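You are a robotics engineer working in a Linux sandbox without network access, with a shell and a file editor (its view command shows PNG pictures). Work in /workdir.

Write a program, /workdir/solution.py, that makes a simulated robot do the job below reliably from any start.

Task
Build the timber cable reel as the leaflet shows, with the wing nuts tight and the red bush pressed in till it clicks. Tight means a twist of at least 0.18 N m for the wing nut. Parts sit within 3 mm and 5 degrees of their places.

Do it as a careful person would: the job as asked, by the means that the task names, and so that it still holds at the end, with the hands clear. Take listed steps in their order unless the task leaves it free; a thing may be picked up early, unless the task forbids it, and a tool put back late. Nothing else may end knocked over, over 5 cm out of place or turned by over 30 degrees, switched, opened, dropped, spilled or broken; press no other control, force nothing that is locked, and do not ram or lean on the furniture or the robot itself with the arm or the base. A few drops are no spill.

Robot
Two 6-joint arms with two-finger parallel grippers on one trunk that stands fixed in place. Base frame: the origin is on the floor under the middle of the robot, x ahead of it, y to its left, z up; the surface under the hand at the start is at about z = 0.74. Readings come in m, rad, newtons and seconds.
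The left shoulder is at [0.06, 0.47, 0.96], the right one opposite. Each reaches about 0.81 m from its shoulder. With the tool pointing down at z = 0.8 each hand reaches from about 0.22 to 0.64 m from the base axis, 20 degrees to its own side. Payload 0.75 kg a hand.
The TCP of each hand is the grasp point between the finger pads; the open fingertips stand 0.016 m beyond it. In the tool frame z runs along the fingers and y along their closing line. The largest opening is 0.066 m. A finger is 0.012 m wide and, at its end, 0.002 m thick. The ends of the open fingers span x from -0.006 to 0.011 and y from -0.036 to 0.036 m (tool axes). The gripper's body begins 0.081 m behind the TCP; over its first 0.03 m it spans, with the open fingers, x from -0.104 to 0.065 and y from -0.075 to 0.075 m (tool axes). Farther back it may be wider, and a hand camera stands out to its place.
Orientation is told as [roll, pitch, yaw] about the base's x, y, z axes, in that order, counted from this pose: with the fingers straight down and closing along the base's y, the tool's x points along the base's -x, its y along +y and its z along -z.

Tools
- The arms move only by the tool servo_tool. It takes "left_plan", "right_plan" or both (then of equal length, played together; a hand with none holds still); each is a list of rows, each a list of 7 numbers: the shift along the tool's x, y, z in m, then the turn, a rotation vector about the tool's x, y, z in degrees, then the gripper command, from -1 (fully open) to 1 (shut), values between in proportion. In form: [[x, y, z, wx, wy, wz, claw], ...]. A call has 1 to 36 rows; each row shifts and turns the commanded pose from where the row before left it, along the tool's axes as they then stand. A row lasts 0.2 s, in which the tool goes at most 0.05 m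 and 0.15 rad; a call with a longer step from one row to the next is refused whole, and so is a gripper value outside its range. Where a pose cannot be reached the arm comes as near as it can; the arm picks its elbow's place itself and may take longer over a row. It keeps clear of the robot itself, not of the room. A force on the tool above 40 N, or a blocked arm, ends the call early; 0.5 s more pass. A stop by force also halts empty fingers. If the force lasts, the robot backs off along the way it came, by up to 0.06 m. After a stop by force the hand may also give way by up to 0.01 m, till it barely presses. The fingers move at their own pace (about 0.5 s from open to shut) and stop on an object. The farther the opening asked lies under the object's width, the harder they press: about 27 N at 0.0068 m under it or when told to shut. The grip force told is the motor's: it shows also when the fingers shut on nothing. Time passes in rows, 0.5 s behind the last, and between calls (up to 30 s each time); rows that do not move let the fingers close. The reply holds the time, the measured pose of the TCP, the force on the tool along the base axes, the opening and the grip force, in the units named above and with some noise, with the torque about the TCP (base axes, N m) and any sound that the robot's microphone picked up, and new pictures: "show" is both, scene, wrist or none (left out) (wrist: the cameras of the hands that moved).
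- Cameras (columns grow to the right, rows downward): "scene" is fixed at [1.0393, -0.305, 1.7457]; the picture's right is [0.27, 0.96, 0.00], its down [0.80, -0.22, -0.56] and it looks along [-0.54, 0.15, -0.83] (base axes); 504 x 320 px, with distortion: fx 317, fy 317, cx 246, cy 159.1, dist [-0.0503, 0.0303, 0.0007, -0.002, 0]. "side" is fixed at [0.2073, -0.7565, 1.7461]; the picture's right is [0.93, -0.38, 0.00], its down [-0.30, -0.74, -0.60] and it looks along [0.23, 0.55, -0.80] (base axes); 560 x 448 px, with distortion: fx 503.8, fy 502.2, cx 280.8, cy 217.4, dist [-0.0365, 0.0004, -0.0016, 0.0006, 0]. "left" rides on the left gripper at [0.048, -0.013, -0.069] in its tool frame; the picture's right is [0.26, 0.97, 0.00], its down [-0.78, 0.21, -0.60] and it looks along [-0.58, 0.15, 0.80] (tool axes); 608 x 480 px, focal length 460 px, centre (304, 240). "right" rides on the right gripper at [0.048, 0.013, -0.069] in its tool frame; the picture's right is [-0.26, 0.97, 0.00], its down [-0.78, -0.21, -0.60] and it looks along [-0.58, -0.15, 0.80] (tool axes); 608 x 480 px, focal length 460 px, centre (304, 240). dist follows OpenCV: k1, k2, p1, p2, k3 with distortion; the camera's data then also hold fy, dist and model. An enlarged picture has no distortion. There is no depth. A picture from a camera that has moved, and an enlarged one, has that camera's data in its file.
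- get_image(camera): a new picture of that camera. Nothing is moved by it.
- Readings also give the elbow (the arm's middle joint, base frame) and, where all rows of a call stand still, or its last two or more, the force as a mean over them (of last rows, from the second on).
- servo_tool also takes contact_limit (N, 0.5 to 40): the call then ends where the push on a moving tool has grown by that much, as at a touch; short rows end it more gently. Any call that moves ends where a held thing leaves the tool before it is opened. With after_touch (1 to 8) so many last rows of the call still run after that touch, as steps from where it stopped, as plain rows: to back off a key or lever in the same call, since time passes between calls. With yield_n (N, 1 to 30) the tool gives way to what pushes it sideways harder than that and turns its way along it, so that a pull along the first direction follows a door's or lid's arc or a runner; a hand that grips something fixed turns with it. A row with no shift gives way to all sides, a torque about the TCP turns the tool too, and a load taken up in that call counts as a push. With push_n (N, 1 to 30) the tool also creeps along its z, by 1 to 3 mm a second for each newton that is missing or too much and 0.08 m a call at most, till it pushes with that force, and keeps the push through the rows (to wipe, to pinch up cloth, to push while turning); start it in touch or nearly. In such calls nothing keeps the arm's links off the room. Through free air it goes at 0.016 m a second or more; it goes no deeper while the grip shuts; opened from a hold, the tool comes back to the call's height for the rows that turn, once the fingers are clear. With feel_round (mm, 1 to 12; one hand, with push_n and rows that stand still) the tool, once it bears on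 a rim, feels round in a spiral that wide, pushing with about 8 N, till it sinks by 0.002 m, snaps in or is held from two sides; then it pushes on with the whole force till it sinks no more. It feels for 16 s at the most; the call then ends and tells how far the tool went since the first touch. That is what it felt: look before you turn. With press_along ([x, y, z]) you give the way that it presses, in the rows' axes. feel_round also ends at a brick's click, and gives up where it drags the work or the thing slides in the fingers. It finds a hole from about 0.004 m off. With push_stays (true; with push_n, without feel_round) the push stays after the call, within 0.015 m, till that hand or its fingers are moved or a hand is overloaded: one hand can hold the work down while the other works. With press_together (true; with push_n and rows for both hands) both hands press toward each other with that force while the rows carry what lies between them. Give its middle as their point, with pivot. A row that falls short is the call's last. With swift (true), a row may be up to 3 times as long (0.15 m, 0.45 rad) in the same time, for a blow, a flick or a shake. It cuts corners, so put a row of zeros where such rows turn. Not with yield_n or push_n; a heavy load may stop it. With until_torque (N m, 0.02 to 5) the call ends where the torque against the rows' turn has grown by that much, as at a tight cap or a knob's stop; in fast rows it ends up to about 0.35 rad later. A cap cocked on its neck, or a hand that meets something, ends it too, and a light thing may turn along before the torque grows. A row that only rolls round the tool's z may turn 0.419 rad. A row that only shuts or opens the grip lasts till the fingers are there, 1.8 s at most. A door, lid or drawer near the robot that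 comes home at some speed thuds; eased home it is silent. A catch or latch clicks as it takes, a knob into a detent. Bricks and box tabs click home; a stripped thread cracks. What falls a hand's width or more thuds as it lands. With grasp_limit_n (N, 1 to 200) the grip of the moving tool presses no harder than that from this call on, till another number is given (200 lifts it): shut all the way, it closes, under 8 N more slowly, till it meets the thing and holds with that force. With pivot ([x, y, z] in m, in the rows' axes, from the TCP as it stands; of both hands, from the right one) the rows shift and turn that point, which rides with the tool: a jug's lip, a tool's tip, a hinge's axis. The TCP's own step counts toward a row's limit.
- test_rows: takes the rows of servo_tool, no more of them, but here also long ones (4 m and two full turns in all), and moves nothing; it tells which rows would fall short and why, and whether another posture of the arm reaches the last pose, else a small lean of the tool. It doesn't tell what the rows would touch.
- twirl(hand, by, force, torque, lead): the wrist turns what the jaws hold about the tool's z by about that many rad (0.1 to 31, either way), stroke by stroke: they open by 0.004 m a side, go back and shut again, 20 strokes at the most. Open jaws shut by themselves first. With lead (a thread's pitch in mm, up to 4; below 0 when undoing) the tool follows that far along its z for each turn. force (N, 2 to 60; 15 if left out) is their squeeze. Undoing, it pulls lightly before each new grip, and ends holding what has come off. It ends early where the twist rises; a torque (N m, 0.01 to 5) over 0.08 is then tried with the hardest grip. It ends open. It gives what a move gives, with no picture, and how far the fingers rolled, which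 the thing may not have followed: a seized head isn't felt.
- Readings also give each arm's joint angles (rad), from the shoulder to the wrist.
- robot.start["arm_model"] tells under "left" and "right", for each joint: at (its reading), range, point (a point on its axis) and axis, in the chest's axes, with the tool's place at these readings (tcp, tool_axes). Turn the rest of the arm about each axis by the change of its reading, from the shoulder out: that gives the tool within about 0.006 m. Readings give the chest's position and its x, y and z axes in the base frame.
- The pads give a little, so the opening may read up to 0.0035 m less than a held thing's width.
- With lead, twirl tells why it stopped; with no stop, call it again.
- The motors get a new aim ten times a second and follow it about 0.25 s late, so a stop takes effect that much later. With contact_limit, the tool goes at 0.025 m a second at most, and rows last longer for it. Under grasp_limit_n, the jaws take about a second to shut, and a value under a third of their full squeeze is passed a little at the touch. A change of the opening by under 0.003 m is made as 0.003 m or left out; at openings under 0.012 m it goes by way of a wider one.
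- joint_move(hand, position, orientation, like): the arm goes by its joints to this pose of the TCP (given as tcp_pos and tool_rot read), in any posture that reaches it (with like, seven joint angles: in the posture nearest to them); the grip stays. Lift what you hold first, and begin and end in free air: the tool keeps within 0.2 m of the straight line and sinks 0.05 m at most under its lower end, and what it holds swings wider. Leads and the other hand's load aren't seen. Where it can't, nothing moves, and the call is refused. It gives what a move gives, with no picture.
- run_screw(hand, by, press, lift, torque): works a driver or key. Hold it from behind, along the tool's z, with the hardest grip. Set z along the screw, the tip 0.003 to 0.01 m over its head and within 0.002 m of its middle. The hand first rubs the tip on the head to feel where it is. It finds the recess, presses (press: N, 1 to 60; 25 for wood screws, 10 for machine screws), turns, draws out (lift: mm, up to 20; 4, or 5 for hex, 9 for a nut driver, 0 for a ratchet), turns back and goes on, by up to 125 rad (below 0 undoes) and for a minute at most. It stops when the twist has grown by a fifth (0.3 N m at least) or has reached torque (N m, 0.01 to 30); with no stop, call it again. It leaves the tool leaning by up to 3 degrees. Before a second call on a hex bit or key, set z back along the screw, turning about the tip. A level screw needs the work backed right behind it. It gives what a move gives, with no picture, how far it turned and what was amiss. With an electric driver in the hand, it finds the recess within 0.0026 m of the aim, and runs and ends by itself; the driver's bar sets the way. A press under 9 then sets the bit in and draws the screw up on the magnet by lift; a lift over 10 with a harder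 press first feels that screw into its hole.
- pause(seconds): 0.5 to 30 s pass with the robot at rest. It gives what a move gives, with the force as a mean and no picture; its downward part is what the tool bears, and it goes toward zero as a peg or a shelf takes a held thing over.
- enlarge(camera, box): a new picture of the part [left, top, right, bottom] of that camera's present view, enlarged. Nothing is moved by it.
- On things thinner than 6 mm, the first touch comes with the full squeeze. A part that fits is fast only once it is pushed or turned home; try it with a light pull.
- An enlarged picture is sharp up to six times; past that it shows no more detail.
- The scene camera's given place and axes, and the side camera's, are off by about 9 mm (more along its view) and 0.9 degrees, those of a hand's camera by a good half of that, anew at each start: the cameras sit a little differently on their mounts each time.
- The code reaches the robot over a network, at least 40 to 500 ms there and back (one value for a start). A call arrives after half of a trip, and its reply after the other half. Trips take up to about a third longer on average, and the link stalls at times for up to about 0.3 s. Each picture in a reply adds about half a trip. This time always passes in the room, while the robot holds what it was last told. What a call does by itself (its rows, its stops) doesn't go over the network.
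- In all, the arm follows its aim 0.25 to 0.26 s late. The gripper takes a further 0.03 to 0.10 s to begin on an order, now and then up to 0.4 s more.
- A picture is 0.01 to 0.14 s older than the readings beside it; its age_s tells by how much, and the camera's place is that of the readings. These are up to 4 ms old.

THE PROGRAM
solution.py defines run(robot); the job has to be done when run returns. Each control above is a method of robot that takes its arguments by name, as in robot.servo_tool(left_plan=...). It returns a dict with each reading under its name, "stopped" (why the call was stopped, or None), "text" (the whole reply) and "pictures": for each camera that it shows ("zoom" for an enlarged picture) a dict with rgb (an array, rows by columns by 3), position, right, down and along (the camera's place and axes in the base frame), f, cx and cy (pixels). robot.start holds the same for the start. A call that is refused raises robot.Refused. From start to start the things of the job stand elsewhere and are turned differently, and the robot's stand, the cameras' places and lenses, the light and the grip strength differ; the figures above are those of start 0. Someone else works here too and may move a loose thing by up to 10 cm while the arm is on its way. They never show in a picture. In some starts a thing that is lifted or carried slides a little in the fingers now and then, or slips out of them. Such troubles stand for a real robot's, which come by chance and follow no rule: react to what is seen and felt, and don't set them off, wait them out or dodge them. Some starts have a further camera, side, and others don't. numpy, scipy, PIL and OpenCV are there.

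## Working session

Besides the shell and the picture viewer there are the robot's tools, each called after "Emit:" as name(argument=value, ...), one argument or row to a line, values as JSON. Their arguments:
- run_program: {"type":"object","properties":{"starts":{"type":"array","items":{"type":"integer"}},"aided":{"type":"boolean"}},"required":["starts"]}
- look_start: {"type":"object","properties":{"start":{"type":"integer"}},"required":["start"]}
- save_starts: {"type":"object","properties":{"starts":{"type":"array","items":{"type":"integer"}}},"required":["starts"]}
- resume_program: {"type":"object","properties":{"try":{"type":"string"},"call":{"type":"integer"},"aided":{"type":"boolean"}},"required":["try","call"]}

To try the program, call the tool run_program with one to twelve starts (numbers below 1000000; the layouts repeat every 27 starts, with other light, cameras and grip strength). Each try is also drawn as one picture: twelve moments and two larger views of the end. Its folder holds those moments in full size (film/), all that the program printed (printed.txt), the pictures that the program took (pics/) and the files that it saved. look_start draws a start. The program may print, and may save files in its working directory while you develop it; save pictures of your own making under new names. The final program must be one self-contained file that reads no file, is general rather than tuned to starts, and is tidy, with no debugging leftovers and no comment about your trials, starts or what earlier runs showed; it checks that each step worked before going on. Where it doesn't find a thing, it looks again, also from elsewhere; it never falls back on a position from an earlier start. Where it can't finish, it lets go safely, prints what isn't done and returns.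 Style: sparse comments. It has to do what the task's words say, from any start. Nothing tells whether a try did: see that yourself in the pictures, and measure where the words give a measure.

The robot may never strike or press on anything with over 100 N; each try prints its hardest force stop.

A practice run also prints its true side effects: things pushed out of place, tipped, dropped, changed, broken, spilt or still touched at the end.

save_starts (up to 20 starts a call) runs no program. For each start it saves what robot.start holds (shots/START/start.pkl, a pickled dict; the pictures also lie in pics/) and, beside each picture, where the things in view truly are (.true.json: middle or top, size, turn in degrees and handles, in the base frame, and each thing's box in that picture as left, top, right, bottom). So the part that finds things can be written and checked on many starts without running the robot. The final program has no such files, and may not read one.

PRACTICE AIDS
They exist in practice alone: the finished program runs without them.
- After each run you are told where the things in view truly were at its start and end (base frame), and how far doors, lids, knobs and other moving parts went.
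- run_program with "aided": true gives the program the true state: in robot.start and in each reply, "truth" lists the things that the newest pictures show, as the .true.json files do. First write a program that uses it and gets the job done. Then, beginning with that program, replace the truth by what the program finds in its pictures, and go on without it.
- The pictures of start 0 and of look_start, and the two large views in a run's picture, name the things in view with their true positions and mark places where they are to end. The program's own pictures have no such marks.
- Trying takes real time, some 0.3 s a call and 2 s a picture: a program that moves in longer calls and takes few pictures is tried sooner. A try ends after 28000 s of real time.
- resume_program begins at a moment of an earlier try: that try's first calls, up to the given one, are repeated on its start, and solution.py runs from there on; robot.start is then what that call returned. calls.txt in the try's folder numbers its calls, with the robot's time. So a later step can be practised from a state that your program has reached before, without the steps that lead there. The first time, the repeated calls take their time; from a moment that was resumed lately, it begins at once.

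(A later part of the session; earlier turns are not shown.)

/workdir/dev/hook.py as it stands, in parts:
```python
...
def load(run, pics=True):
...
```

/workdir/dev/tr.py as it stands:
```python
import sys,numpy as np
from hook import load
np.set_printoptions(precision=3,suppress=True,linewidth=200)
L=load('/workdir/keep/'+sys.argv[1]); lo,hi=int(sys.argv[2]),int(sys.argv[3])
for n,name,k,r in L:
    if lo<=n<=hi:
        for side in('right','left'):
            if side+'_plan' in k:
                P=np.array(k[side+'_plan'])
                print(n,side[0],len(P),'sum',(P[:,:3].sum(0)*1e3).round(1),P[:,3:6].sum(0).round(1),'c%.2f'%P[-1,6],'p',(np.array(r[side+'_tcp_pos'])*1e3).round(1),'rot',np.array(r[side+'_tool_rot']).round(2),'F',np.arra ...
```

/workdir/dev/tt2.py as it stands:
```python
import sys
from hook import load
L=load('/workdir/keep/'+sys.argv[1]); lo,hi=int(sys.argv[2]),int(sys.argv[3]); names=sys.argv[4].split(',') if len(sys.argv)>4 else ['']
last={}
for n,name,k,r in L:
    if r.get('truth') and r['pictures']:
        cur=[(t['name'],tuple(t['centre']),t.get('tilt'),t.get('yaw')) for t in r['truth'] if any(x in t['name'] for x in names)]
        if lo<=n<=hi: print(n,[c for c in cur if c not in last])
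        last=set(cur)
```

```bash
cd /workdir/dev; cat > kn.py <<'E'
import sys,glob
from hook import load
for d in sorted(glob.glob('/workdir/keep/0%s_start*'%sys.argv[1])):
    try: L=load(d)
    except Exception as e: print(d,'-'); continue
    last=None
    for n,name,k,r in L:
        if r.get('truth') and r['pictures']:
            t=[t for t in r['truth'] if 'tube' in t['name']]; f=[t for t in r['truth'] if 'lower' in t['name']]
            if t and f:
                t,f=t[0],f[0]; seated=abs(t['centre'][2]-.804)<.002 and t['tilt']<4
                if last and last[1] and not seated: print(d[-12:],last[0],n,t['centre'],t['tilt'],'flange',last[2],f['centre'],f['yaw'])
                last=(n,seated,(f['centre'],f['yaw']))
E
python3 kn.py '2*'
```

```text
/027_start58 1011 1021 [0.343, -0.183, 0.823] 10 flange ([0.341, -0.184, 0.803], -89.0) [0.344, -0.183, 0.822] -88.0
/027_start58 1026 1035 [0.372, -0.237, 0.826] 11 flange ([0.375, -0.246, 0.803], -96.0) [0.372, -0.236, 0.825] -98.0
/027_start58 1068 1075 [0.36, -0.165, 0.819] 7 flange ([0.364, -0.163, 0.803], -70.0) [0.361, -0.166, 0.818] -66.0
/027_start60 879 888 [0.329, -0.12, 0.811] 4 flange ([0.349, -0.126, 0.803], 175.0) [0.329, -0.119, 0.81] 166.0
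/028_start81 220 231 [0.402, -0.191, 0.802] 26 flange ([0.395, -0.172, 0.803], 15.0) [0.411, -0.213, 0.803] 15.0
/028_start82 249 258 [0.372, -0.117, 0.803] 22 flange ([0.36, -0.131, 0.803], 6.0) [0.36, -0.132, 0.803] 6.0
/028_start93 356 367 [0.421, -0.193, 0.803] 22 flange ([0.432, -0.208, 0.803], -3.0) [0.434, -0.208, 0.803] -4.0
029_start103 147 159 [0.336, -0.146, 0.769] 90 flange ([0.381, -0.168, 0.803], 96.0) [0.382, -0.164, 0.803] 95.0
029_start103 250 262 [0.387, -0.144, 0.803] 24 flange ([0.38, -0.163, 0.803], 95.0) [0.377, -0.163, 0.803] 93.0
029_start109 105 112 [0.366, -0.123, 0.805] 11 flange ([0.362, -0.129, 0.803], 6.0) [0.36, -0.131, 0.803] 7.0
```

```bash
cd /workdir/dev; for a in "028_start81 220 231" "028_start82 249 258" "028_start93 356 367" "029_start109 105 112"; do set -- $a; echo "== $a"; python3 tr.py $1 $2 $3 | cut -c1-170; awk -v a=$2 -v b=$3 '$1>=a && $1<=b' ../keep/$1/dbg.txt | cut -c1-150; python3 tt2.py $1 $2 $3 stave,tube | cut -c1-330; done
```

```text
== 028_start81 220 231
220 r 26 sum [-780.1 -148.    68.2] [  18.1   13.2 -163.8] c0.15 p [297.2   1.  866.3] rot [0.03 0.26 2.9 ] F [-3. -9.  1.] w27.9 t500.5  
221 r 3 sum [ 3.  -4.4 34.3] [ 0.9 -0.8 -0.1] c0.15 p [302.9  16.3 853. ] rot [-0.04  0.26  2.91] F [-3.  0. 16.] w28.4 t502.1  
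222 r 1 sum [6.9 9.5 8.7] [-1.5 -0.6  0.7] c0.15 p [303.3  15.4 853.2] rot [-0.04  0.26  2.91] F [-1. 13. 21.] w28.5 t503.1  
223 r 1 sum [6.5 8.9 8. ] [-1.4 -0.2  1.1] c0.15 p [303.2  12.1 853.4] rot [-0.03  0.25  2.91] F [-1. 16. 26.] w28.6 t504.1  
224 r 1 sum [5.9 5.5 8.6] [-1.4 -0.1  0.7] c0.15 p [303.4   9.9 853.5] rot [-0.02  0.25  2.91] F [-6.  6. 31.] w28.6 t505.0  
225 r 3 sum [ 6.9 -0.8 16.7] [-0.3  0.2  0.8] c0.15 p [340.1 -30.2 804.5] rot [0.07 0.24 2.83] F [1. 3. 3.] w27.9 t506.4  
226 r 2 sum [-29.6 -21.2 -42.1] [ 5.1  0.7 -3.3] c0.15 p [304.2  -3.6 815. ] rot [0.04 0.24 2.91] F [ 1.  2. -6.] w27.9 t507.5  
227 r 1 sum [ 11.2  -8.5 -20.2] [2.7 0.4 0.8] c0.15 p [312.5   3.6 835.9] rot [-0.    0.25  2.9 ] F [ 0.  1. -6.] w27.9 t508.5  
228 r 2 sum [0. 0. 0.] [0. 0. 0.] c1.00 p [313.2   4.9 837.7] rot [-0.01  0.25  2.9 ] F [-1.  1. -5.] w0.0 t509.9  
229 r 3 sum [-3.1  1.5  7.3] [-0.7 -0.1 -0.2] c0.64 p [313.3   5.  838.2] rot [-0.01  0.25  2.89] F [-1. -2. -1.] w12.0 t511.3  
230 r 4 sum [  0.3  -3.3 -55.3] [ 0.9 -0.1 -0. ] c0.64 p [302.9   9.9 883. ] rot [-0.02  0.26  2.89] F [ 1.  0. -5.] w12.0 t512.8  
231 r 27 sum [ 3.9 13.1 18.5] [  8.3   2.3 179.1] c0.15 p [295.2   9.8 878.1] rot [ 0.   -0.51 -0.24] F [-2. -6.  1.] w28.0 t519.1  
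220 500   see stave 0.98 88 [2.  1.  1.6 0.2 3.1 7.3]
224 505   settle 3 [  6.4  -4.7  -7.1 -16.8   4.6 -17.8] 7.1
227 508   settle 2 [-0.2  1.1  0.8  2.   0.2 -0. ] -0.8
228 510   grip 0.0 25.3 [ 0.2 -1.1 -0.8 -2.  -0.2  0. ]
228 510 TROUBLE Trouble('the fingers missed the stave')
230 513 === step 4 cpu 43 pics 64
230 513 fetch stave 2.28
230 513 pick right stave [314.    2.8 740. ] tilt 30 q [ 1.3  0.8  1.2 -0.6  1.2  1.7]
231 519   see stave 0.19 64 [ -12.5   -7.5    2.2    0.2    0.2 -199.6]
220 [('stave', (0.32, 0.001, 0.79), 0, -105.0)]
231 [('spindle tube', (0.402, -0.191, 0.802), 26, -29.0), ('stave', (0.4, -0.29, 0.798), 7, -98.0), ('stave', (0.458, -0.275, 0.798), 7, -53.0), ('stave', (0.333, -0.054, 0.748), 90, -178.0), ('stave', (0.482, -0.223, 0.797), 0, -8.0)]
== 028_start82 249 258
249 r 21 sum [ 89.  -70.9  27.7] [ 15.6   0.2 -71.2] c1.00 p [371.1 -36.8 867.2] rot [-0.09  0.22  2.82] F [-0.  1.  3.] w15.2 t570.3  
250 r 3 sum [ 1.3 15.8  8.3] [0.7 0.2 1.2] c1.00 p [369.9 -49.7 858.5] rot [-0.11  0.22  2.8 ] F [1. 1. 2.] w15.2 t572.1  
251 r 1 sum [-2.5  1.7  1.4] [-0.2 -0.6 -0.3] c1.00 p [368.3 -51.  855.4] rot [-0.1   0.21  2.8 ] F [1. 2. 3.] w15.2 t573.2  
252 r 1 sum [ 0.6  0.1 -0. ] [-0.   0.2 -0.6] c1.00 p [367.9 -51.6 854.4] rot [-0.1   0.22  2.81] F [0. 0. 1.] w15.2 t574.2  
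253 r 1 sum [ 0.6  0.1 -0. ] [-0.   0.2  0.7] c1.00 p [368.4 -51.8 854.3] rot [-0.1   0.22  2.8 ] F [1. 1. 2.] w15.2 t575.2  
254 r 1 sum [-2.7  3.1  9.6] [-1.1 -0.3 -0.2] c1.00 p [368.1 -52.5 847.6] rot [-0.09  0.22  2.8 ] F [0. 0. 3.] w15.2 t576.2  
255 r 3 sum [-3.7  1.2  8.3] [-0.2  0.2 -0.3] c1.00 p [367.7 -52.4 844.2] rot [-0.1   0.22  2.81] F [ 2.  5. 13.] w15.2 t577.6  
256 r 3 sum [  5.1  -4.4 -13.9] [1.8 0.5 0.3] c0.27 p [367.2 -52.9 843.9] rot [-0.1   0.22  2.81] F [ 4.  7. -0.] w24.2 t579.0  
257 r 4 sum [ -2.   -6.8 -53.6] [ 0.9 -0.1 -0.4] c0.27 p [355.4 -52.9 885. ] rot [-0.09  0.22  2.81] F [ 0.  0. -6.] w24.2 t580.6  
258 r 3 sum [0. 0. 0.] [0. 0. 0.] c-1.00 p [355.2 -52.3 886.6] rot [-0.09  0.22  2.82] F [ 0.  0. -6.] w65.9 t582.2  
249 570   held [0.69, 0.69] 219 [ 0.3 -0.5 -1.  -4.8  2.4 -4.1]
249 570   reel 0.87 68 [ 1.7  0.3 -0.2  2.1  2.2 -3.9]
253 575   settle 3 [ 0.1  0.1 -0.  -4.4 -3.9  2.3] 2.6
254 576   dip 0.0 1.0
255 578   insert True [ 0.4 -0.2  0.6  3.4 -5.4  3.5]
258 582   reel 0.91 142 [ 0.1 -0.4 -0.3  2.1  1.3  0.7]
258 582   see stave 0.87 98 [ 0.4  0.2 -2.5  0.   1.8 -1.8]
258 582   sits stave [ 0.6 -0.1 -0.6  0.   1.8 -1.8]
258 582 === step 6 cpu 47 pics 71
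258 582 fetch stave inf
258 582 shift stave [('left', 2.0)]
258 582 pick left stave [436.1 205.9 746. ] tilt 15 q [-0.5  0.7  1.3 -0.1  1.4 -0.5]
249 [('stave', (0.385, -0.048, 0.82), 1, 73.0)]
258 [('spindle tube', (0.372, -0.117, 0.803), 22, 19.0), ('stave', (0.339, -0.201, 0.797), 0, -107.0), ('stave', (0.428, -0.154, 0.797), 0, -17.0), ('stave', (0.382, -0.063, 0.797), 0, 73.0)]
== 028_start93 356 367
356 r 20 sum [   6.  -262.3   15. ] [  7.5   0.5 -32.9] c1.00 p [ 510.1 -238.5  864.5] rot [0.03 0.21 1.09] F [1. 0. 3.] w15.2 t921.6  
357 r 3 sum [-1.7 14.9  9.4] [-0.4  0.  -0. ] c1.00 p [ 495.6 -230.   854.1] rot [0.04 0.21 1.08] F [1. 1. 2.] w15.2 t923.0  
358 r 1 sum [ 1.5 -2.5 -0. ] [ 0.7  0.4 -0.5] c1.00 p [ 497.1 -231.7  853.6] rot [0.03 0.21 1.09] F [2. 1. 2.] w15.2 t923.8  
359 r 1 sum [ 4.  -0.4  4.2] [-0.5  0.6 -0. ] c1.00 p [ 495.8 -233.5  851.5] rot [0.03 0.22 1.09] F [3. 2. 6.] w15.2 t924.6  
360 r 1 sum [-1.9 -1.5 -3.1] [ 0.3 -0.5 -0.1] c1.00 p [ 496.2 -234.5  851.8] rot [0.03 0.22 1.09] F [-8. -5.  1.] w15.2 t925.4  
361 r 1 sum [-1.7  0.8 -1.4] [-0.3 -0.5  0.1] c1.00 p [ 496.4 -234.4  851.8] rot [0.04 0.22 1.09] F [-10.  -7.  -0.] w15.2 t926.2  
362 r 1 sum [-1.6  0.6 -1.5] [ 0.2 -0.2  0.3] c1.00 p [ 497.3 -233.3  852. ] rot [0.04 0.22 1.09] F [-4. -2.  1.] w15.2 t927.0  
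363 r 1 sum [-0.2  0.8 10. ] [-0.6  1.  -0.1] c1.00 p [ 497.7 -233.1  851.6] rot [0.04 0.22 1.09] F [-8. -4.  8.] w15.2 t927.8  
364 r 1 sum [1.  1.4 7.9] [-0.5  0.8 -0.1] c1.00 p [ 498.  -233.   851.2] rot [0.04 0.22 1.09] F [-5. -4. 17.] w15.2 t928.6  
365 r 1 sum [-0.1  0.3  4.6] [-0.3  0.4 -0. ] c1.00 p [ 498.  -233.   851.2] rot [0.04 0.22 1.09] F [-3. -1. 20.] w15.2 t929.4  
366 r 2 sum [  2.7  -2.5 -41.5] [ 2.  -3.2 -0.3] c1.00 p [ 498.6 -232.2  855.7] rot [0.04 0.22 1.1 ] F [ 2.  1. -5.] w15.2 t930.4  
367 r 3 sum [  3.3 -15.4   5.9] [-0.6  1.8  0.1] c1.00 p [ 511.3 -241.1  865.9] rot [0.04 0.22 1.09] F [-12.  -7.  -0.] w15.2 t931.6  
356 922   held [0.75, 0.75] 169 [-0.2 -0.9 -0.1 17.5 -3.8  5.3]
356 922   reel 0.96 60 [-0.3 -0.5 -0.3  2.9  3.7 -0.3]
362 927   settle 5 [-0.4  0.  -0.  -4.4  3.9 -0.3] 1.5
365 929   dip 8.0 5.7
365 929   insert False [ 1.5  0.5  8.7  5.  -5.9  2.2]
367 932   held [0.77, 0.78] 166 [-0.1 -0.1  0.2  4.8  0.1  5.2]
367 932   reel 0.95 67 [  1.5   0.1  -0.3   4.7   4.1 -10.8]
356 [('stave', (0.509, -0.243, 0.818), 2, -26.0)]
367 [('spindle tube', (0.421, -0.193, 0.803), 22, -82.0), ('stave', (0.401, -0.272, 0.797), 0, -116.0), ('stave', (0.509, -0.246, 0.82), 2, -26.0), ('stave', (0.455, -0.277, 0.797), 0, -72.0)]
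== 029_start109 105 112
105 r 19 sum [ -77.7 -235.8   11.4] [  0.3  -2.8 -12.5] c1.00 p [ 402.7 -196.6  876.5] rot [ 0.07 -0.33  0.44] F [ 0. -1.  2.] w15.1 t299.5  
106 r 3 sum [ 5.7 13.4 11.9] [-0.5 -0.3  0.1] c1.00 p [ 397.2 -185.2  864.9] rot [ 0.07 -0.34  0.44] F [2. 1. 3.] w15.1 t301.1  
107 r 1 sum [ 2.1 -0.1 -0. ] [ 0.   0.6 -0.2] c1.00 p [ 395.7 -185.6  863.9] rot [ 0.07 -0.34  0.44] F [-0.  0.  3.] w15.1 t302.0  
108 r 1 sum [ 6.3 -1.5  9.9] [ 0.4  1.5 -0. ] c1.00 p [ 392.8 -186.3  854.5] rot [ 0.07 -0.32  0.44] F [2. 2. 5.] w15.1 t302.9  
109 r 3 sum [ 3.4 -3.   7.8] [ 0.1 -0.2  0.5] c1.00 p [ 393.8 -186.3  851.5] rot [ 0.07 -0.33  0.44] F [-1. -1. 18.] w15.1 t304.2  
110 r 3 sum [ -7.7   4.2 -11.1] [-0.7 -1.7 -0.4] c0.27 p [ 392.3 -188.3  845.3] rot [ 0.07 -0.32  0.44] F [ 3.  1. -4.] w24.4 t305.5  
111 r 5 sum [ -7.    5.8 -50.8] [-0.6 -0.8 -0.4] c0.27 p [ 381.2 -193.2  892.8] rot [ 0.08 -0.32  0.45] F [-1. -0. -6.] w24.4 t307.4  
112 r 3 sum [ 0. -0.  0.] [-0.  0.  0.] c-1.00 p [ 380.8 -191.7  894.5] rot [ 0.08 -0.33  0.45] F [ 1.  1. -5.] w65.5 t308.9  
105 300   held [0.82, 0.79] 132 [ 0.2 -0.4 -0.9  6.   0.4  2.3]
105 300   reel 0.96 106 [ 0.5 -1.7 -1.2  0.2  4.5 -5.6]
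107 302   settle 1 [ 0.4  0.2 -0.   2.4 -0.2 -2.6] 5.4
108 303   dip 0.0 1.3
109 304   insert True [-1.2  0.8  1.1  3.7 -2.4  3.9]
112 309   reel 0.96 104 [-1.7 -0.5 -0.1  1.6  6.1  9. ]
112 309   see stave 0.93 87 [-1.6 -0.8  1.4 -2.1  1.6  1.2]
112 309   sits stave [-0.8 -0.5  0.4 -2.1  1.6  1.2]
112 309 === step 3 cpu 48 pics 52
112 309 fetch stave inf
112 309 shift stave [('right', 3.3), ('left', 2.27)]
112 309 pick left stave [527.2  47.3 746. ] tilt 15 q [-0.8  1.   0.6  0.2  1.3  2.3]
105 [('stave', (0.405, -0.203, 0.822), 1, -61.0)]
112 [('spindle tube', (0.366, -0.123, 0.805), 11, -79.0), ('stave', (0.34, -0.2, 0.797), 0, -106.0), ('stave', (0.395, -0.194, 0.797), 0, -61.0)]
```

```bash
cd /workdir; ls; wc -l src/*.py; cat mk.sh; cat src/a_math.py src/b_arm.py
```

```text
__pycache__
dev
keep
mk.sh
mont.py
pics
runs
shots
solution.py
src
start0
top.py
v
   123 src/a_math.py
   340 src/b_arm.py
   290 src/c_vision.py
   249 src/d_parts.py
   111 src/e_calib.py
   299 src/f_site.py
   387 src/g_hands.py
   240 src/h_survey.py
   478 src/i_job.py
    98 src/x_dev.py
    19 src/y_exp.py
  2634 total
#!/bin/sh
cd /workdir; cat src/[a-w]_*.py "$@" > solution.py; python3 -m py_compile solution.py
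"""Builds the timber cable reel: tube, eight staves, upper flange, washers, wing nuts, red bush."""
import contextlib
import copy
import functools
import itertools

import cv2
import numpy as np
from scipy.optimize import least_squares
from scipy.spatial import ConvexHull

cv2.setNumThreads(1)
MM = 0.001
DEG = np.pi / 180
BENCH = 0.74
X, Y, Z = np.eye(3)


class Trouble(Exception):
    """A step did not work out."""


# ---------------------------------------------------------------- poses

def unit(v):
    return v / (np.linalg.norm(v, axis=-1, keepdims=True) + 1e-12)


def norm(v):
    return float(np.linalg.norm(v))


def first(pair):
    return pair[0]


def wrap(a, period=2 * np.pi):
    return (a + period / 2) % period - period / 2


def heading(a):
    return np.array([np.cos(a), np.sin(a), 0.0])


def bearing(v):
    return float(np.arctan2(v[1], v[0]))


def rot(v):
    return cv2.Rodrigues(np.asarray(v, float))[0]


def rotvec(R):
    v = 0.5 * np.array([R[2, 1] - R[1, 2], R[0, 2] - R[2, 0], R[1, 0] - R[0, 1]])
    s, c = norm(v), (R[0, 0] + R[1, 1] + R[2, 2] - 1) / 2
    if s < 1e-6:
        return v if c > 0 else cv2.Rodrigues(np.ascontiguousarray(R[:3, :3]))[0].ravel()
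    return v * np.arctan2(s, c) / s


def swing(a, b):
    """The least rotation that takes direction a to direction b."""
    v = np.cross(a, b)
    return rot(unit(v) * np.arctan2(norm(v), a @ b))


def pose(p=(0, 0, 0), R=None):
    T = np.eye(4)
    T[:3, 3] = p
    if R is not None:
        T[:3, :3] = R
    return T


def flat(x, y, z, yaw=0.0):
    return pose((x, y, z), rot(Z * yaw))


def inv(T):
    return pose(-T[:3, :3].T @ T[:3, 3], T[:3, :3].T)


def put(T, P):
    return np.asarray(P, float) @ T[:3, :3].T + T[:3, 3]


def at(T):
    return T[:3, 3].copy()


def yaw_of(T):
    return bearing(T[:3, 0])


def lean_of(T):
    return float(np.arccos(np.clip(T[2, 2], -1, 1)))


def moved(T, v):
    return pose(v) @ T


def nudge(T, d):
    """T shifted by d[:3] and turned about its own origin by d[3:], both along the outer axes."""
    return pose(T[:3, 3] + d[:3], rot(d[3:]) @ T[:3, :3])


def gap(A, B):
    """The nudge that takes B to A."""
    return np.r_[A[:3, 3] - B[:3, 3], rotvec(A[:3, :3] @ B[:3, :3].T)]


def levelled(T):
    return pose(at(T), swing(T[:3, 2], Z) @ T[:3, :3])


def skew(v):
    return np.array([[0, -v[2], v[1]], [v[2], 0, -v[0]], [-v[1], v[0], 0]])


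def downward(yaw, pitch=0.0):
    """Tool axes with the camera looking toward yaw, the fingers leaning that way by pitch."""
    return rot(Z * yaw) @ rot(-Y * pitch) @ np.diag([-1.0, 1.0, -1.0])


# ---------------------------------------------------------------- arms

WRIST_TO_TOOL = np.array([[0.0, 0, 1], [0, 1, 0], [-1, 0, 0]])
OPENING, TIP, PAD = 66 * MM, 15.7 * MM, 4 * MM
# How far each joint gives under the arm's own weight and under a load, in rad per N m.
SAG, SOFTNESS = np.array([(0, 2.6, 2.2, 10, 4, 0), (0, 6, 8, 30, 18, 0)]) * 1e-3
# Half the band in which friction holds each joint against its command, in rad, and what each N m adds to it.
STICTION, DRAG = np.array([(2, 4.2, 5, 2.3, 3.4, 4), (0, 1.4, 0.8, 0, 0, 0)]) * 1e-3
PADS = np.array([PAD, 0, 0.01])
SHOULDER, ROLL = np.eye(6)[[1, 5]]
# How far off a joint ends once it has been moved.
SCATTER = np.array([1.2, 2.6, 1.8, 2.0, 2.0, 2.0]) * 1e-3


class Arm:
    """One arm: its kinematics, the error of its readings and its moves. Poses are true poses."""

    def __init__(self, robot, side):
        self.robot, self.side, self.reply = robot, side, robot.start
        model = robot.start['arm_model'][side]
        joints = [0, 1, 3, 4, 5, 6]
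        points = np.array(model['point'] + [model['tcp']])
        self.mirror = 1 if side == 'right' else -1
        self.signs = np.array([self.mirror, 1, 1, self.mirror, 1, self.mirror])
        self.base = points[1] + robot.start['chest position']
        self.links = [norm(points[b] - points[a]) for a, b in ((1, 3), (3, 5), (5, 7))]
        upper = points[3] - points[1]
        self.rest = np.arctan2(upper[2], upper[:2] @ unit(points[5, :2] - points[1, :2])) + model['at'][1]
        self.limits = np.array(model['range'])[joints]
        self.error = np.zeros(16)
        self.load = 0.0
        self.opening = OPENING
        self.doubt = 61
        self.looked = None
        self.parked = self.clicked = False
        self.part = self.grasp = self.held = None
        self.read(robot.start)
        self.slack = self.droop(self.q)[0]
        self.lens = inv(self.chain(self.q)[0]) @ camera_pose(robot.start['pictures'][side])

    def chain(self, q):
        """Tool pose, joint axes and points on them, for the arm without errors."""
        turn = rot(Z * q[0])
        lift = self.rest - q[1]
        elbow = self.base + turn @ np.array([np.cos(lift), 0, np.sin(lift)]) * self.links[0]
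        fore = turn @ rot(Y * (q[1] + q[2] - np.pi / 2))
        wrist = elbow + fore[:, 0] * self.links[1]
        hand = fore @ rot(X * q[3]) @ rot(Y * q[4])
        T = pose(wrist + hand[:, 0] * self.links[2], hand @ rot(X * q[5]) @ WRIST_TO_TOOL)
        axes = np.array([Z, turn[:, 1], turn[:, 1], fore[:, 0], hand[:, 1], hand[:, 0]])
        return T, axes, np.array([self.base, self.base, elbow, wrist, wrist, wrist])

    def place_wrist(self, azimuth, out, up, pointing):
        """The first five joints for a wrist place and a finger direction, or None."""
        a, b, _ = self.links
        span = np.hypot(out, up)
        if not 0.12 < span < a + b - 1e-4:
            return None
        lift = np.arctan2(up, out) + np.arccos((a * a + span * span - b * b) / (2 * a * span))
        pitch = np.arctan2(up - a * np.sin(lift), out - a * np.cos(lift))
        d = (rot(Z * azimuth) @ rot(-Y * pitch)).T @ pointing
        shoulder = self.rest - lift
        return np.array([azimuth, shoulder, np.pi / 2 - shoulder - pitch,
                         np.arctan2(d[1], -d[2]), np.arccos(np.clip(d[0], -1, 1)), 0.0])

    def unchain(self, T):
        w = at(T) - T[:3, 2] * self.links[2] - self.base
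        q = self.place_wrist(bearing(w), np.hypot(w[0], w[1]), w[2], T[:3, 2])
        if q is not None:
            x = self.chain(q)[0][:3, :3].T @ T[:3, 0]
            q[5] = np.arctan2(x[1], x[0])
        return q

    def torques(self, q, load):
        """Gravity's torque on each joint, from rough link masses."""
        T, axes, points = self.chain(q)
        places = np.array([(points[1] + points[2]) / 2, (points[2] + points[3]) / 2, put(T, (0, 0, -0.115)), at(T)])
        weights = np.array([7.8, 6.9, 8.8, load]) * (np.arange(6)[:, None] <= [1, 2, 4, 4])
        arms = weights @ places - weights.sum(1)[:, None] * points
        return axes[:, 1] * arms[:, 0] - axes[:, 0] * arms[:, 1]

    def bend(self, q, load=None):
        """True joint angles less the read ones."""
        give = np.r_[0, self.error[12:16], 0]
        return self.error[:6] + give * (self.torques(q, self.load if load is None else load) - [0, 6, 3.5, 0, 0, 0])

    def droop(self, q):
        """How far off the joints the command lies that bears their load, and friction's band round it."""
        own, loaded = self.torques(q, 0), self.torques(q, self.load)
        return -SAG * own - SOFTNESS * (loaded - own), STICTION + DRAG * np.abs(loaded)

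    def true(self, q, load=None):
        return self.chain(q + self.bend(q, load))[0]

    def mount(self):
        return self.lens @ pose(self.error[6:9], rot(self.error[9:12]))

    def solve(self, T, spare=0.0):
        """Joint readings at which the tool truly is at T, or None."""
        aim = self.unchain(T)
        if aim is None:
            return None
        q = aim - self.bend(aim - self.bend(aim))
        room = np.minimum(q - self.limits[:, 0], self.limits[:, 1] - q)
        straight = np.pi / 2 - self.rest
        if room.min() < 0.08 + spare or q[2] < straight + 0.2 + spare or q[4] < 0.2 + spare or abs(q[3]) > 2.0:
            return None
        return q

    def read(self, reply):
        self.reply = reply
        angles = np.array(reply[self.side + '_joint angles'])[[0, 1, 3, 4, 5, 6]] * self.signs
        roll, pitch, yaw = reply[self.side + '_tool_rot']
        T = pose(reply[self.side + '_tcp_pos'], rot(Z * yaw) @ rot(Y * pitch) @ rot(X * roll) @ downward(0))
        q = self.unchain(T)
        self.q = q if q is not None and np.abs(q - angles).max() < 0.02 else angles

    @property
    def tool(self):
        return self.true(self.q)

    @property
    def width(self):
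        return self.reply[self.side + '_width']

    @property
    def twist(self):
        return self.reply[self.side + '_wrist_torque'][2]

    @property
    def borne(self):
        return self.reply[self.side + '_contact_force'][2] > 7.5

    def send(self, rows, aim=None, **options):
        """Runs rows that take the joints' command to aim, or leave it. False if they ended early."""
        claw = float(np.clip(1 - 2 * self.opening / OPENING, -1, 1))
        rows = [[float(v) for v in row] + [claw] for row in rows]
        aim = self.q + self.slack if aim is None else aim
        self.parked = False
        self.read(self.robot.servo_tool(**{self.side + '_plan': rows}, **options))
        heard = self.reply['text'].partition('heard:')[2].partition('\n')[0]
        if heard: log('  HEARD', heard)
        self.clicked |= 'snap' in heard or 'click' in heard
        stopped = self.reply['stopped'] or 'out of reach' in self.reply['text']
        self.slack = self.droop(self.q)[0] if stopped else aim - self.q
        return not stopped

    def follow(self, path, rest=0, show=None, bearing_on=False, lead=1, **options):
        """Runs through joint readings, leading each joint by its sag and friction. False if it ended early."""
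        path = list(path)
        while path:
            sag, band = self.droop(self.q)
            last, lag, rows = self.q, np.clip(self.slack - sag, -lead * band, lead * band), []
            T = self.chain(last + self.slack)[0]
            while path and len(rows) < 30:
                q = path.pop(0)
                sag, band = self.droop(q)
                lag = np.where(np.abs(q - last) > 4e-4, np.sign(q - last) * lead * band, lag)
                U = self.chain(q + sag + lag)[0]
                d = gap(inv(T) @ U, np.eye(4))
                count = int(max(norm(d[:3]) / 0.049, norm(d[3:]) / 0.148)) + 1
                rows += [np.r_[rot(-d[3:] * k / count) @ d[:3], d[3:] / DEG] / count for k in range(count)]
                T, last = U, q
            rows += [np.zeros(6)] * (0 if path else rest)
            if not self.send(rows, last + sag + lag, **options, **({'show': show} if show and not path else {})):
                return False
            if lead and not bearing_on and not self.borne:
                self.slack = np.clip(self.slack, sag - band, sag + band)
        return True

    def arc(self, start, goal):
        """Joint readings from start to goal, with the wrist going round the shoulder."""
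        ends = []
        for q in (start, goal):
            T, _, points = self.chain(q)
            w = points[3] - self.base
            ends.append(np.r_[q[0], w @ heading(q[0]), w[2], rot(-Z * q[0]) @ T[:3, 2], q[5] + q[3] * np.cos(q[4])])
        d = ends[1] - ends[0]
        shift = norm(at(self.chain(goal)[0]) - at(self.chain(start)[0]))
        path = []
        for t in eased(max(shift / 0.038, abs(d[0]) / 0.085, np.hypot(norm(d[3:6]), d[6] - d[0]) / 0.125))[:-1]:
            s = ends[0] + t * d
            pointing = unit(s[3:6])
            up = s[2] + self.links[2] * (s[5] - pointing[2])
            q = self.place_wrist(s[0], min(s[1], np.sqrt(0.603 ** 2 - up ** 2)), up, rot(Z * s[0]) @ pointing)
            q[5] = s[6] - q[3] * np.cos(q[4])
            path.append(np.clip(q, self.limits[:, 0] + 0.06, self.limits[:, 1] - 0.06))
        return path + [goal]

    def line(self, start, goal, step=0.025):
        """Joint readings along the straight way between two poses."""
        d = gap(goal, start)
        path = [self.solve(nudge(start, d * t), -0.06) for t in eased(max(norm(d[:3]) / step, norm(d[3:]) / 0.11))]
        if any(q is None for q in path) or np.abs(np.diff(path + path[-1:], axis=0)).max() > 1.0:
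            raise Trouble('the %s hand cannot go straight there' % self.side)
        return path

    def glide(self, goal, step=0.025, **options):
        return self.follow(self.line(self.tool, goal, step), **options)

    def raised(self, T, height):
        """T lifted to that height, and drawn in as far as the arm's reach asks."""
        inward = -heading(bearing(at(T) - self.base))
        for pull in np.arange(0, 0.2, 0.01):
            U = moved(T, Z * max(height - T[2, 3], 0) + inward * pull)
            if self.solve(U, -0.04) is not None:
                return U
        raise Trouble('the %s hand cannot rise there' % self.side)

    def rise(self, T, height):
        """Joint readings from T up to that height."""
        steps = eased((height - T[2, 3]) / 0.035) if height > T[2, 3] + 0.003 else []
        return [self.solve(self.raised(T, T[2, 3] + t * (height - T[2, 3])), -0.06) for t in steps]

    def across(self, start, goal):
        """Like arc, but by way of an upright hand where the wrist would pass through straight."""
        path = self.arc(start, goal)
        if min(q[4] for q in path) < min(start[4], goal[4], 0.3) - 0.03:
            middle = self.chain(path[len(path) // 2])[0]
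            upright = self.raised(pose(at(middle), swing(middle[:3, 2], -Z) @ middle[:3, :3]), 0)
            via = self.solve(upright, -0.06)
            path = self.arc(start, via) + self.arc(via, goal)
        return path

    def viewpoint(self, target, R, distance, row=120):
        """The pose with axes R that has the target in that picture row, so far from the camera."""
        return pose(target - R @ put(self.mount(), unit(np.array([0, (row - 240) / 460, 1])) * distance), R)

    def jacobian(self, q, point):
        _, axes, places = self.chain(q + self.bend(q))
        return np.vstack([np.cross(axes, put(self.true(q), point) - places).T, axes.T])

    def dipped(self, point, z):
        """The joints as they are, but with the shoulder turned till that point of the tool is at z."""
        q = self.q
        for _ in range(2):
            q = q + SHOULDER * (z - put(self.true(q), point)[2]) / self.jacobian(q, point)[2, 1]
        return q

    def settle(self, goal, point=PADS, within=0.7 * MM, upright=None, tries=6):
        """Moves as few joints as will do, till that point of the tool is at its goal.

        Without upright, the point is only lined up, so that the shoulder alone will lower it to the goal."""
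        weights = 1 / np.array([within, within, upright or 1, 0.02, 0.02, 0.025])
        for attempt in range(tries + 1):
            q = self.q if upright else self.dipped(point, put(goal, point)[2])
            miss = weights * gap(goal @ pose(point), self.true(q) @ pose(point))
            if norm(miss) < 1 + 0.1 * attempt or attempt == tries or attempt and self.borne:
                log('  settle', attempt, miss / weights * 1e3, round((self.tool[2, 3] - goal[2, 3]) * 1e3, 1))
                return
            J = self.jacobian(q, point)
            J = (J if upright else J - np.outer(J[:, 1], J[2] / J[2, 1])) * weights[:, None]
            choices = []
            for moving in itertools.product((0, 1), repeat=6):
                step = np.linalg.solve((J * moving).T @ (J * moving) + 300 * np.eye(6), (J * moving).T @ miss)
                choices.append((norm(miss - J @ step) ** 2 + norm(J * moving * SCATTER) ** 2, step))
            step = min(choices[1:], key=first)[1]
            if not upright and put(self.true(self.q + step), point)[2] < put(goal, point)[2] + 1.5 * MM:
                step -= SHOULDER * 0.006
            self.follow([self.q + step])

    def poise(self, goal, point, height):
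        """The pose from which the shoulder alone lowers that point of the tool by height to its goal."""
        q = self.solve(goal, -0.06)
        if q is None:
            raise Trouble('the %s hand does not reach there' % self.side)
        return self.true(q + SHOULDER * height / self.jacobian(q, point)[2, 1])

    def line_up(self, goal, point, **options):
        """Brings that point of the tool to just above its goal."""
        above = self.poise(goal, point, 6 * MM)
        self.follow(self.line(self.tool, moved(above, Z * 5 * MM), 0.012) + [self.solve(above, -0.06)])
        self.settle(goal, point, **options)

    def dip(self, point, z, beyond, step=4 * MM):
        """Lowers that point to z by the shoulder alone, and gives its height once it is there or borne."""
        start = self.q
        for extra in np.arange(0, beyond + 1e-6, step):
            aim = self.dipped(point, z - extra)
            self.follow([start + SHOULDER * (aim - start)], bearing_on=True)
            height = put(self.tool, point)[2]
            if height < z + 1.5 * MM:
                break
        log('  dip', extra * 1e3, round((height - z) * 1e3, 1))
        return height

    def borne_down(self, q, beyond):
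        """The joints led past q by that much, so that the tool pushes straight down."""
        lever = self.jacobian(q, np.zeros(3))[2]
        push = np.array([0, lever[1], 0.6 * lever[2], 0, 0, 0])
        return q - push * beyond / (push @ lever)

    def press(self, goal, beyond, step=0.008):
        """Goes to the goal and bears down; gives how far above the goal the tool stays."""
        path = self.line(self.tool, goal, step)
        self.follow(path + [self.borne_down(path[-1], beyond)], bearing_on=True)
        return self.tool[2, 3] - goal[2, 3]

    def touch_down(self, goal, within):
        """Lines up over the goal and goes down to it and on, till something bears the tool."""
        self.line_up(goal, PADS, within=within, tries=3)
        start, last, level = self.q, np.inf, put(goal, PADS)[2]
        for beyond in np.arange(2, 20, 3.5) * MM:
            self.follow([start + SHOULDER * (self.dipped(PADS, level - beyond) - start)], bearing_on=True)
            height = put(self.tool, PADS)[2] - level
            if height + beyond > 2 * MM and (self.borne or height > last - 1.3 * MM):
                break
            last = height
        log('  touch', beyond * 1e3, gap(self.tool, goal) * 1e3, self.reply[self.side + '_contact_force'])

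    def roll(self, angle, pace=0.4, **options):
        """Turns the last joint alone, by pace a row. False if it ended early."""
        count = int(abs(angle) / pace) + 1
        return self.send([ROLL * angle / DEG / count] * count, self.q + self.slack + ROLL * angle, **options)

    def grip(self, opening):
        """Sets the fingers, with any push taken off the arm."""
        self.opening = opening
        self.follow([self.q], rest=2, lead=0)

    def look(self):
        """A picture taken at rest."""
        if self.side not in self.reply['pictures'] or self.looked is self.reply:
            self.send([np.zeros(6)], show='wrist')
        self.looked = self.reply
        return View(self.reply['pictures'][self.side], self)


def eased(rows):
    """Shares of a way that takes that many rows at full pace, with a gentle start and end."""
    n = int(rows + 1.7) if rows > 0.3 else 1
    pace = np.minimum(np.minimum(np.arange(n) + 1, n - np.arange(n) - 0.3) / 2, 1)
    return np.cumsum(pace) / pace.sum()


def camera_pose(picture):
    u, _, v = np.linalg.svd(np.stack([picture['right'], picture['down'], picture['along']], 1))
    return pose(picture['position'], u @ v)
```

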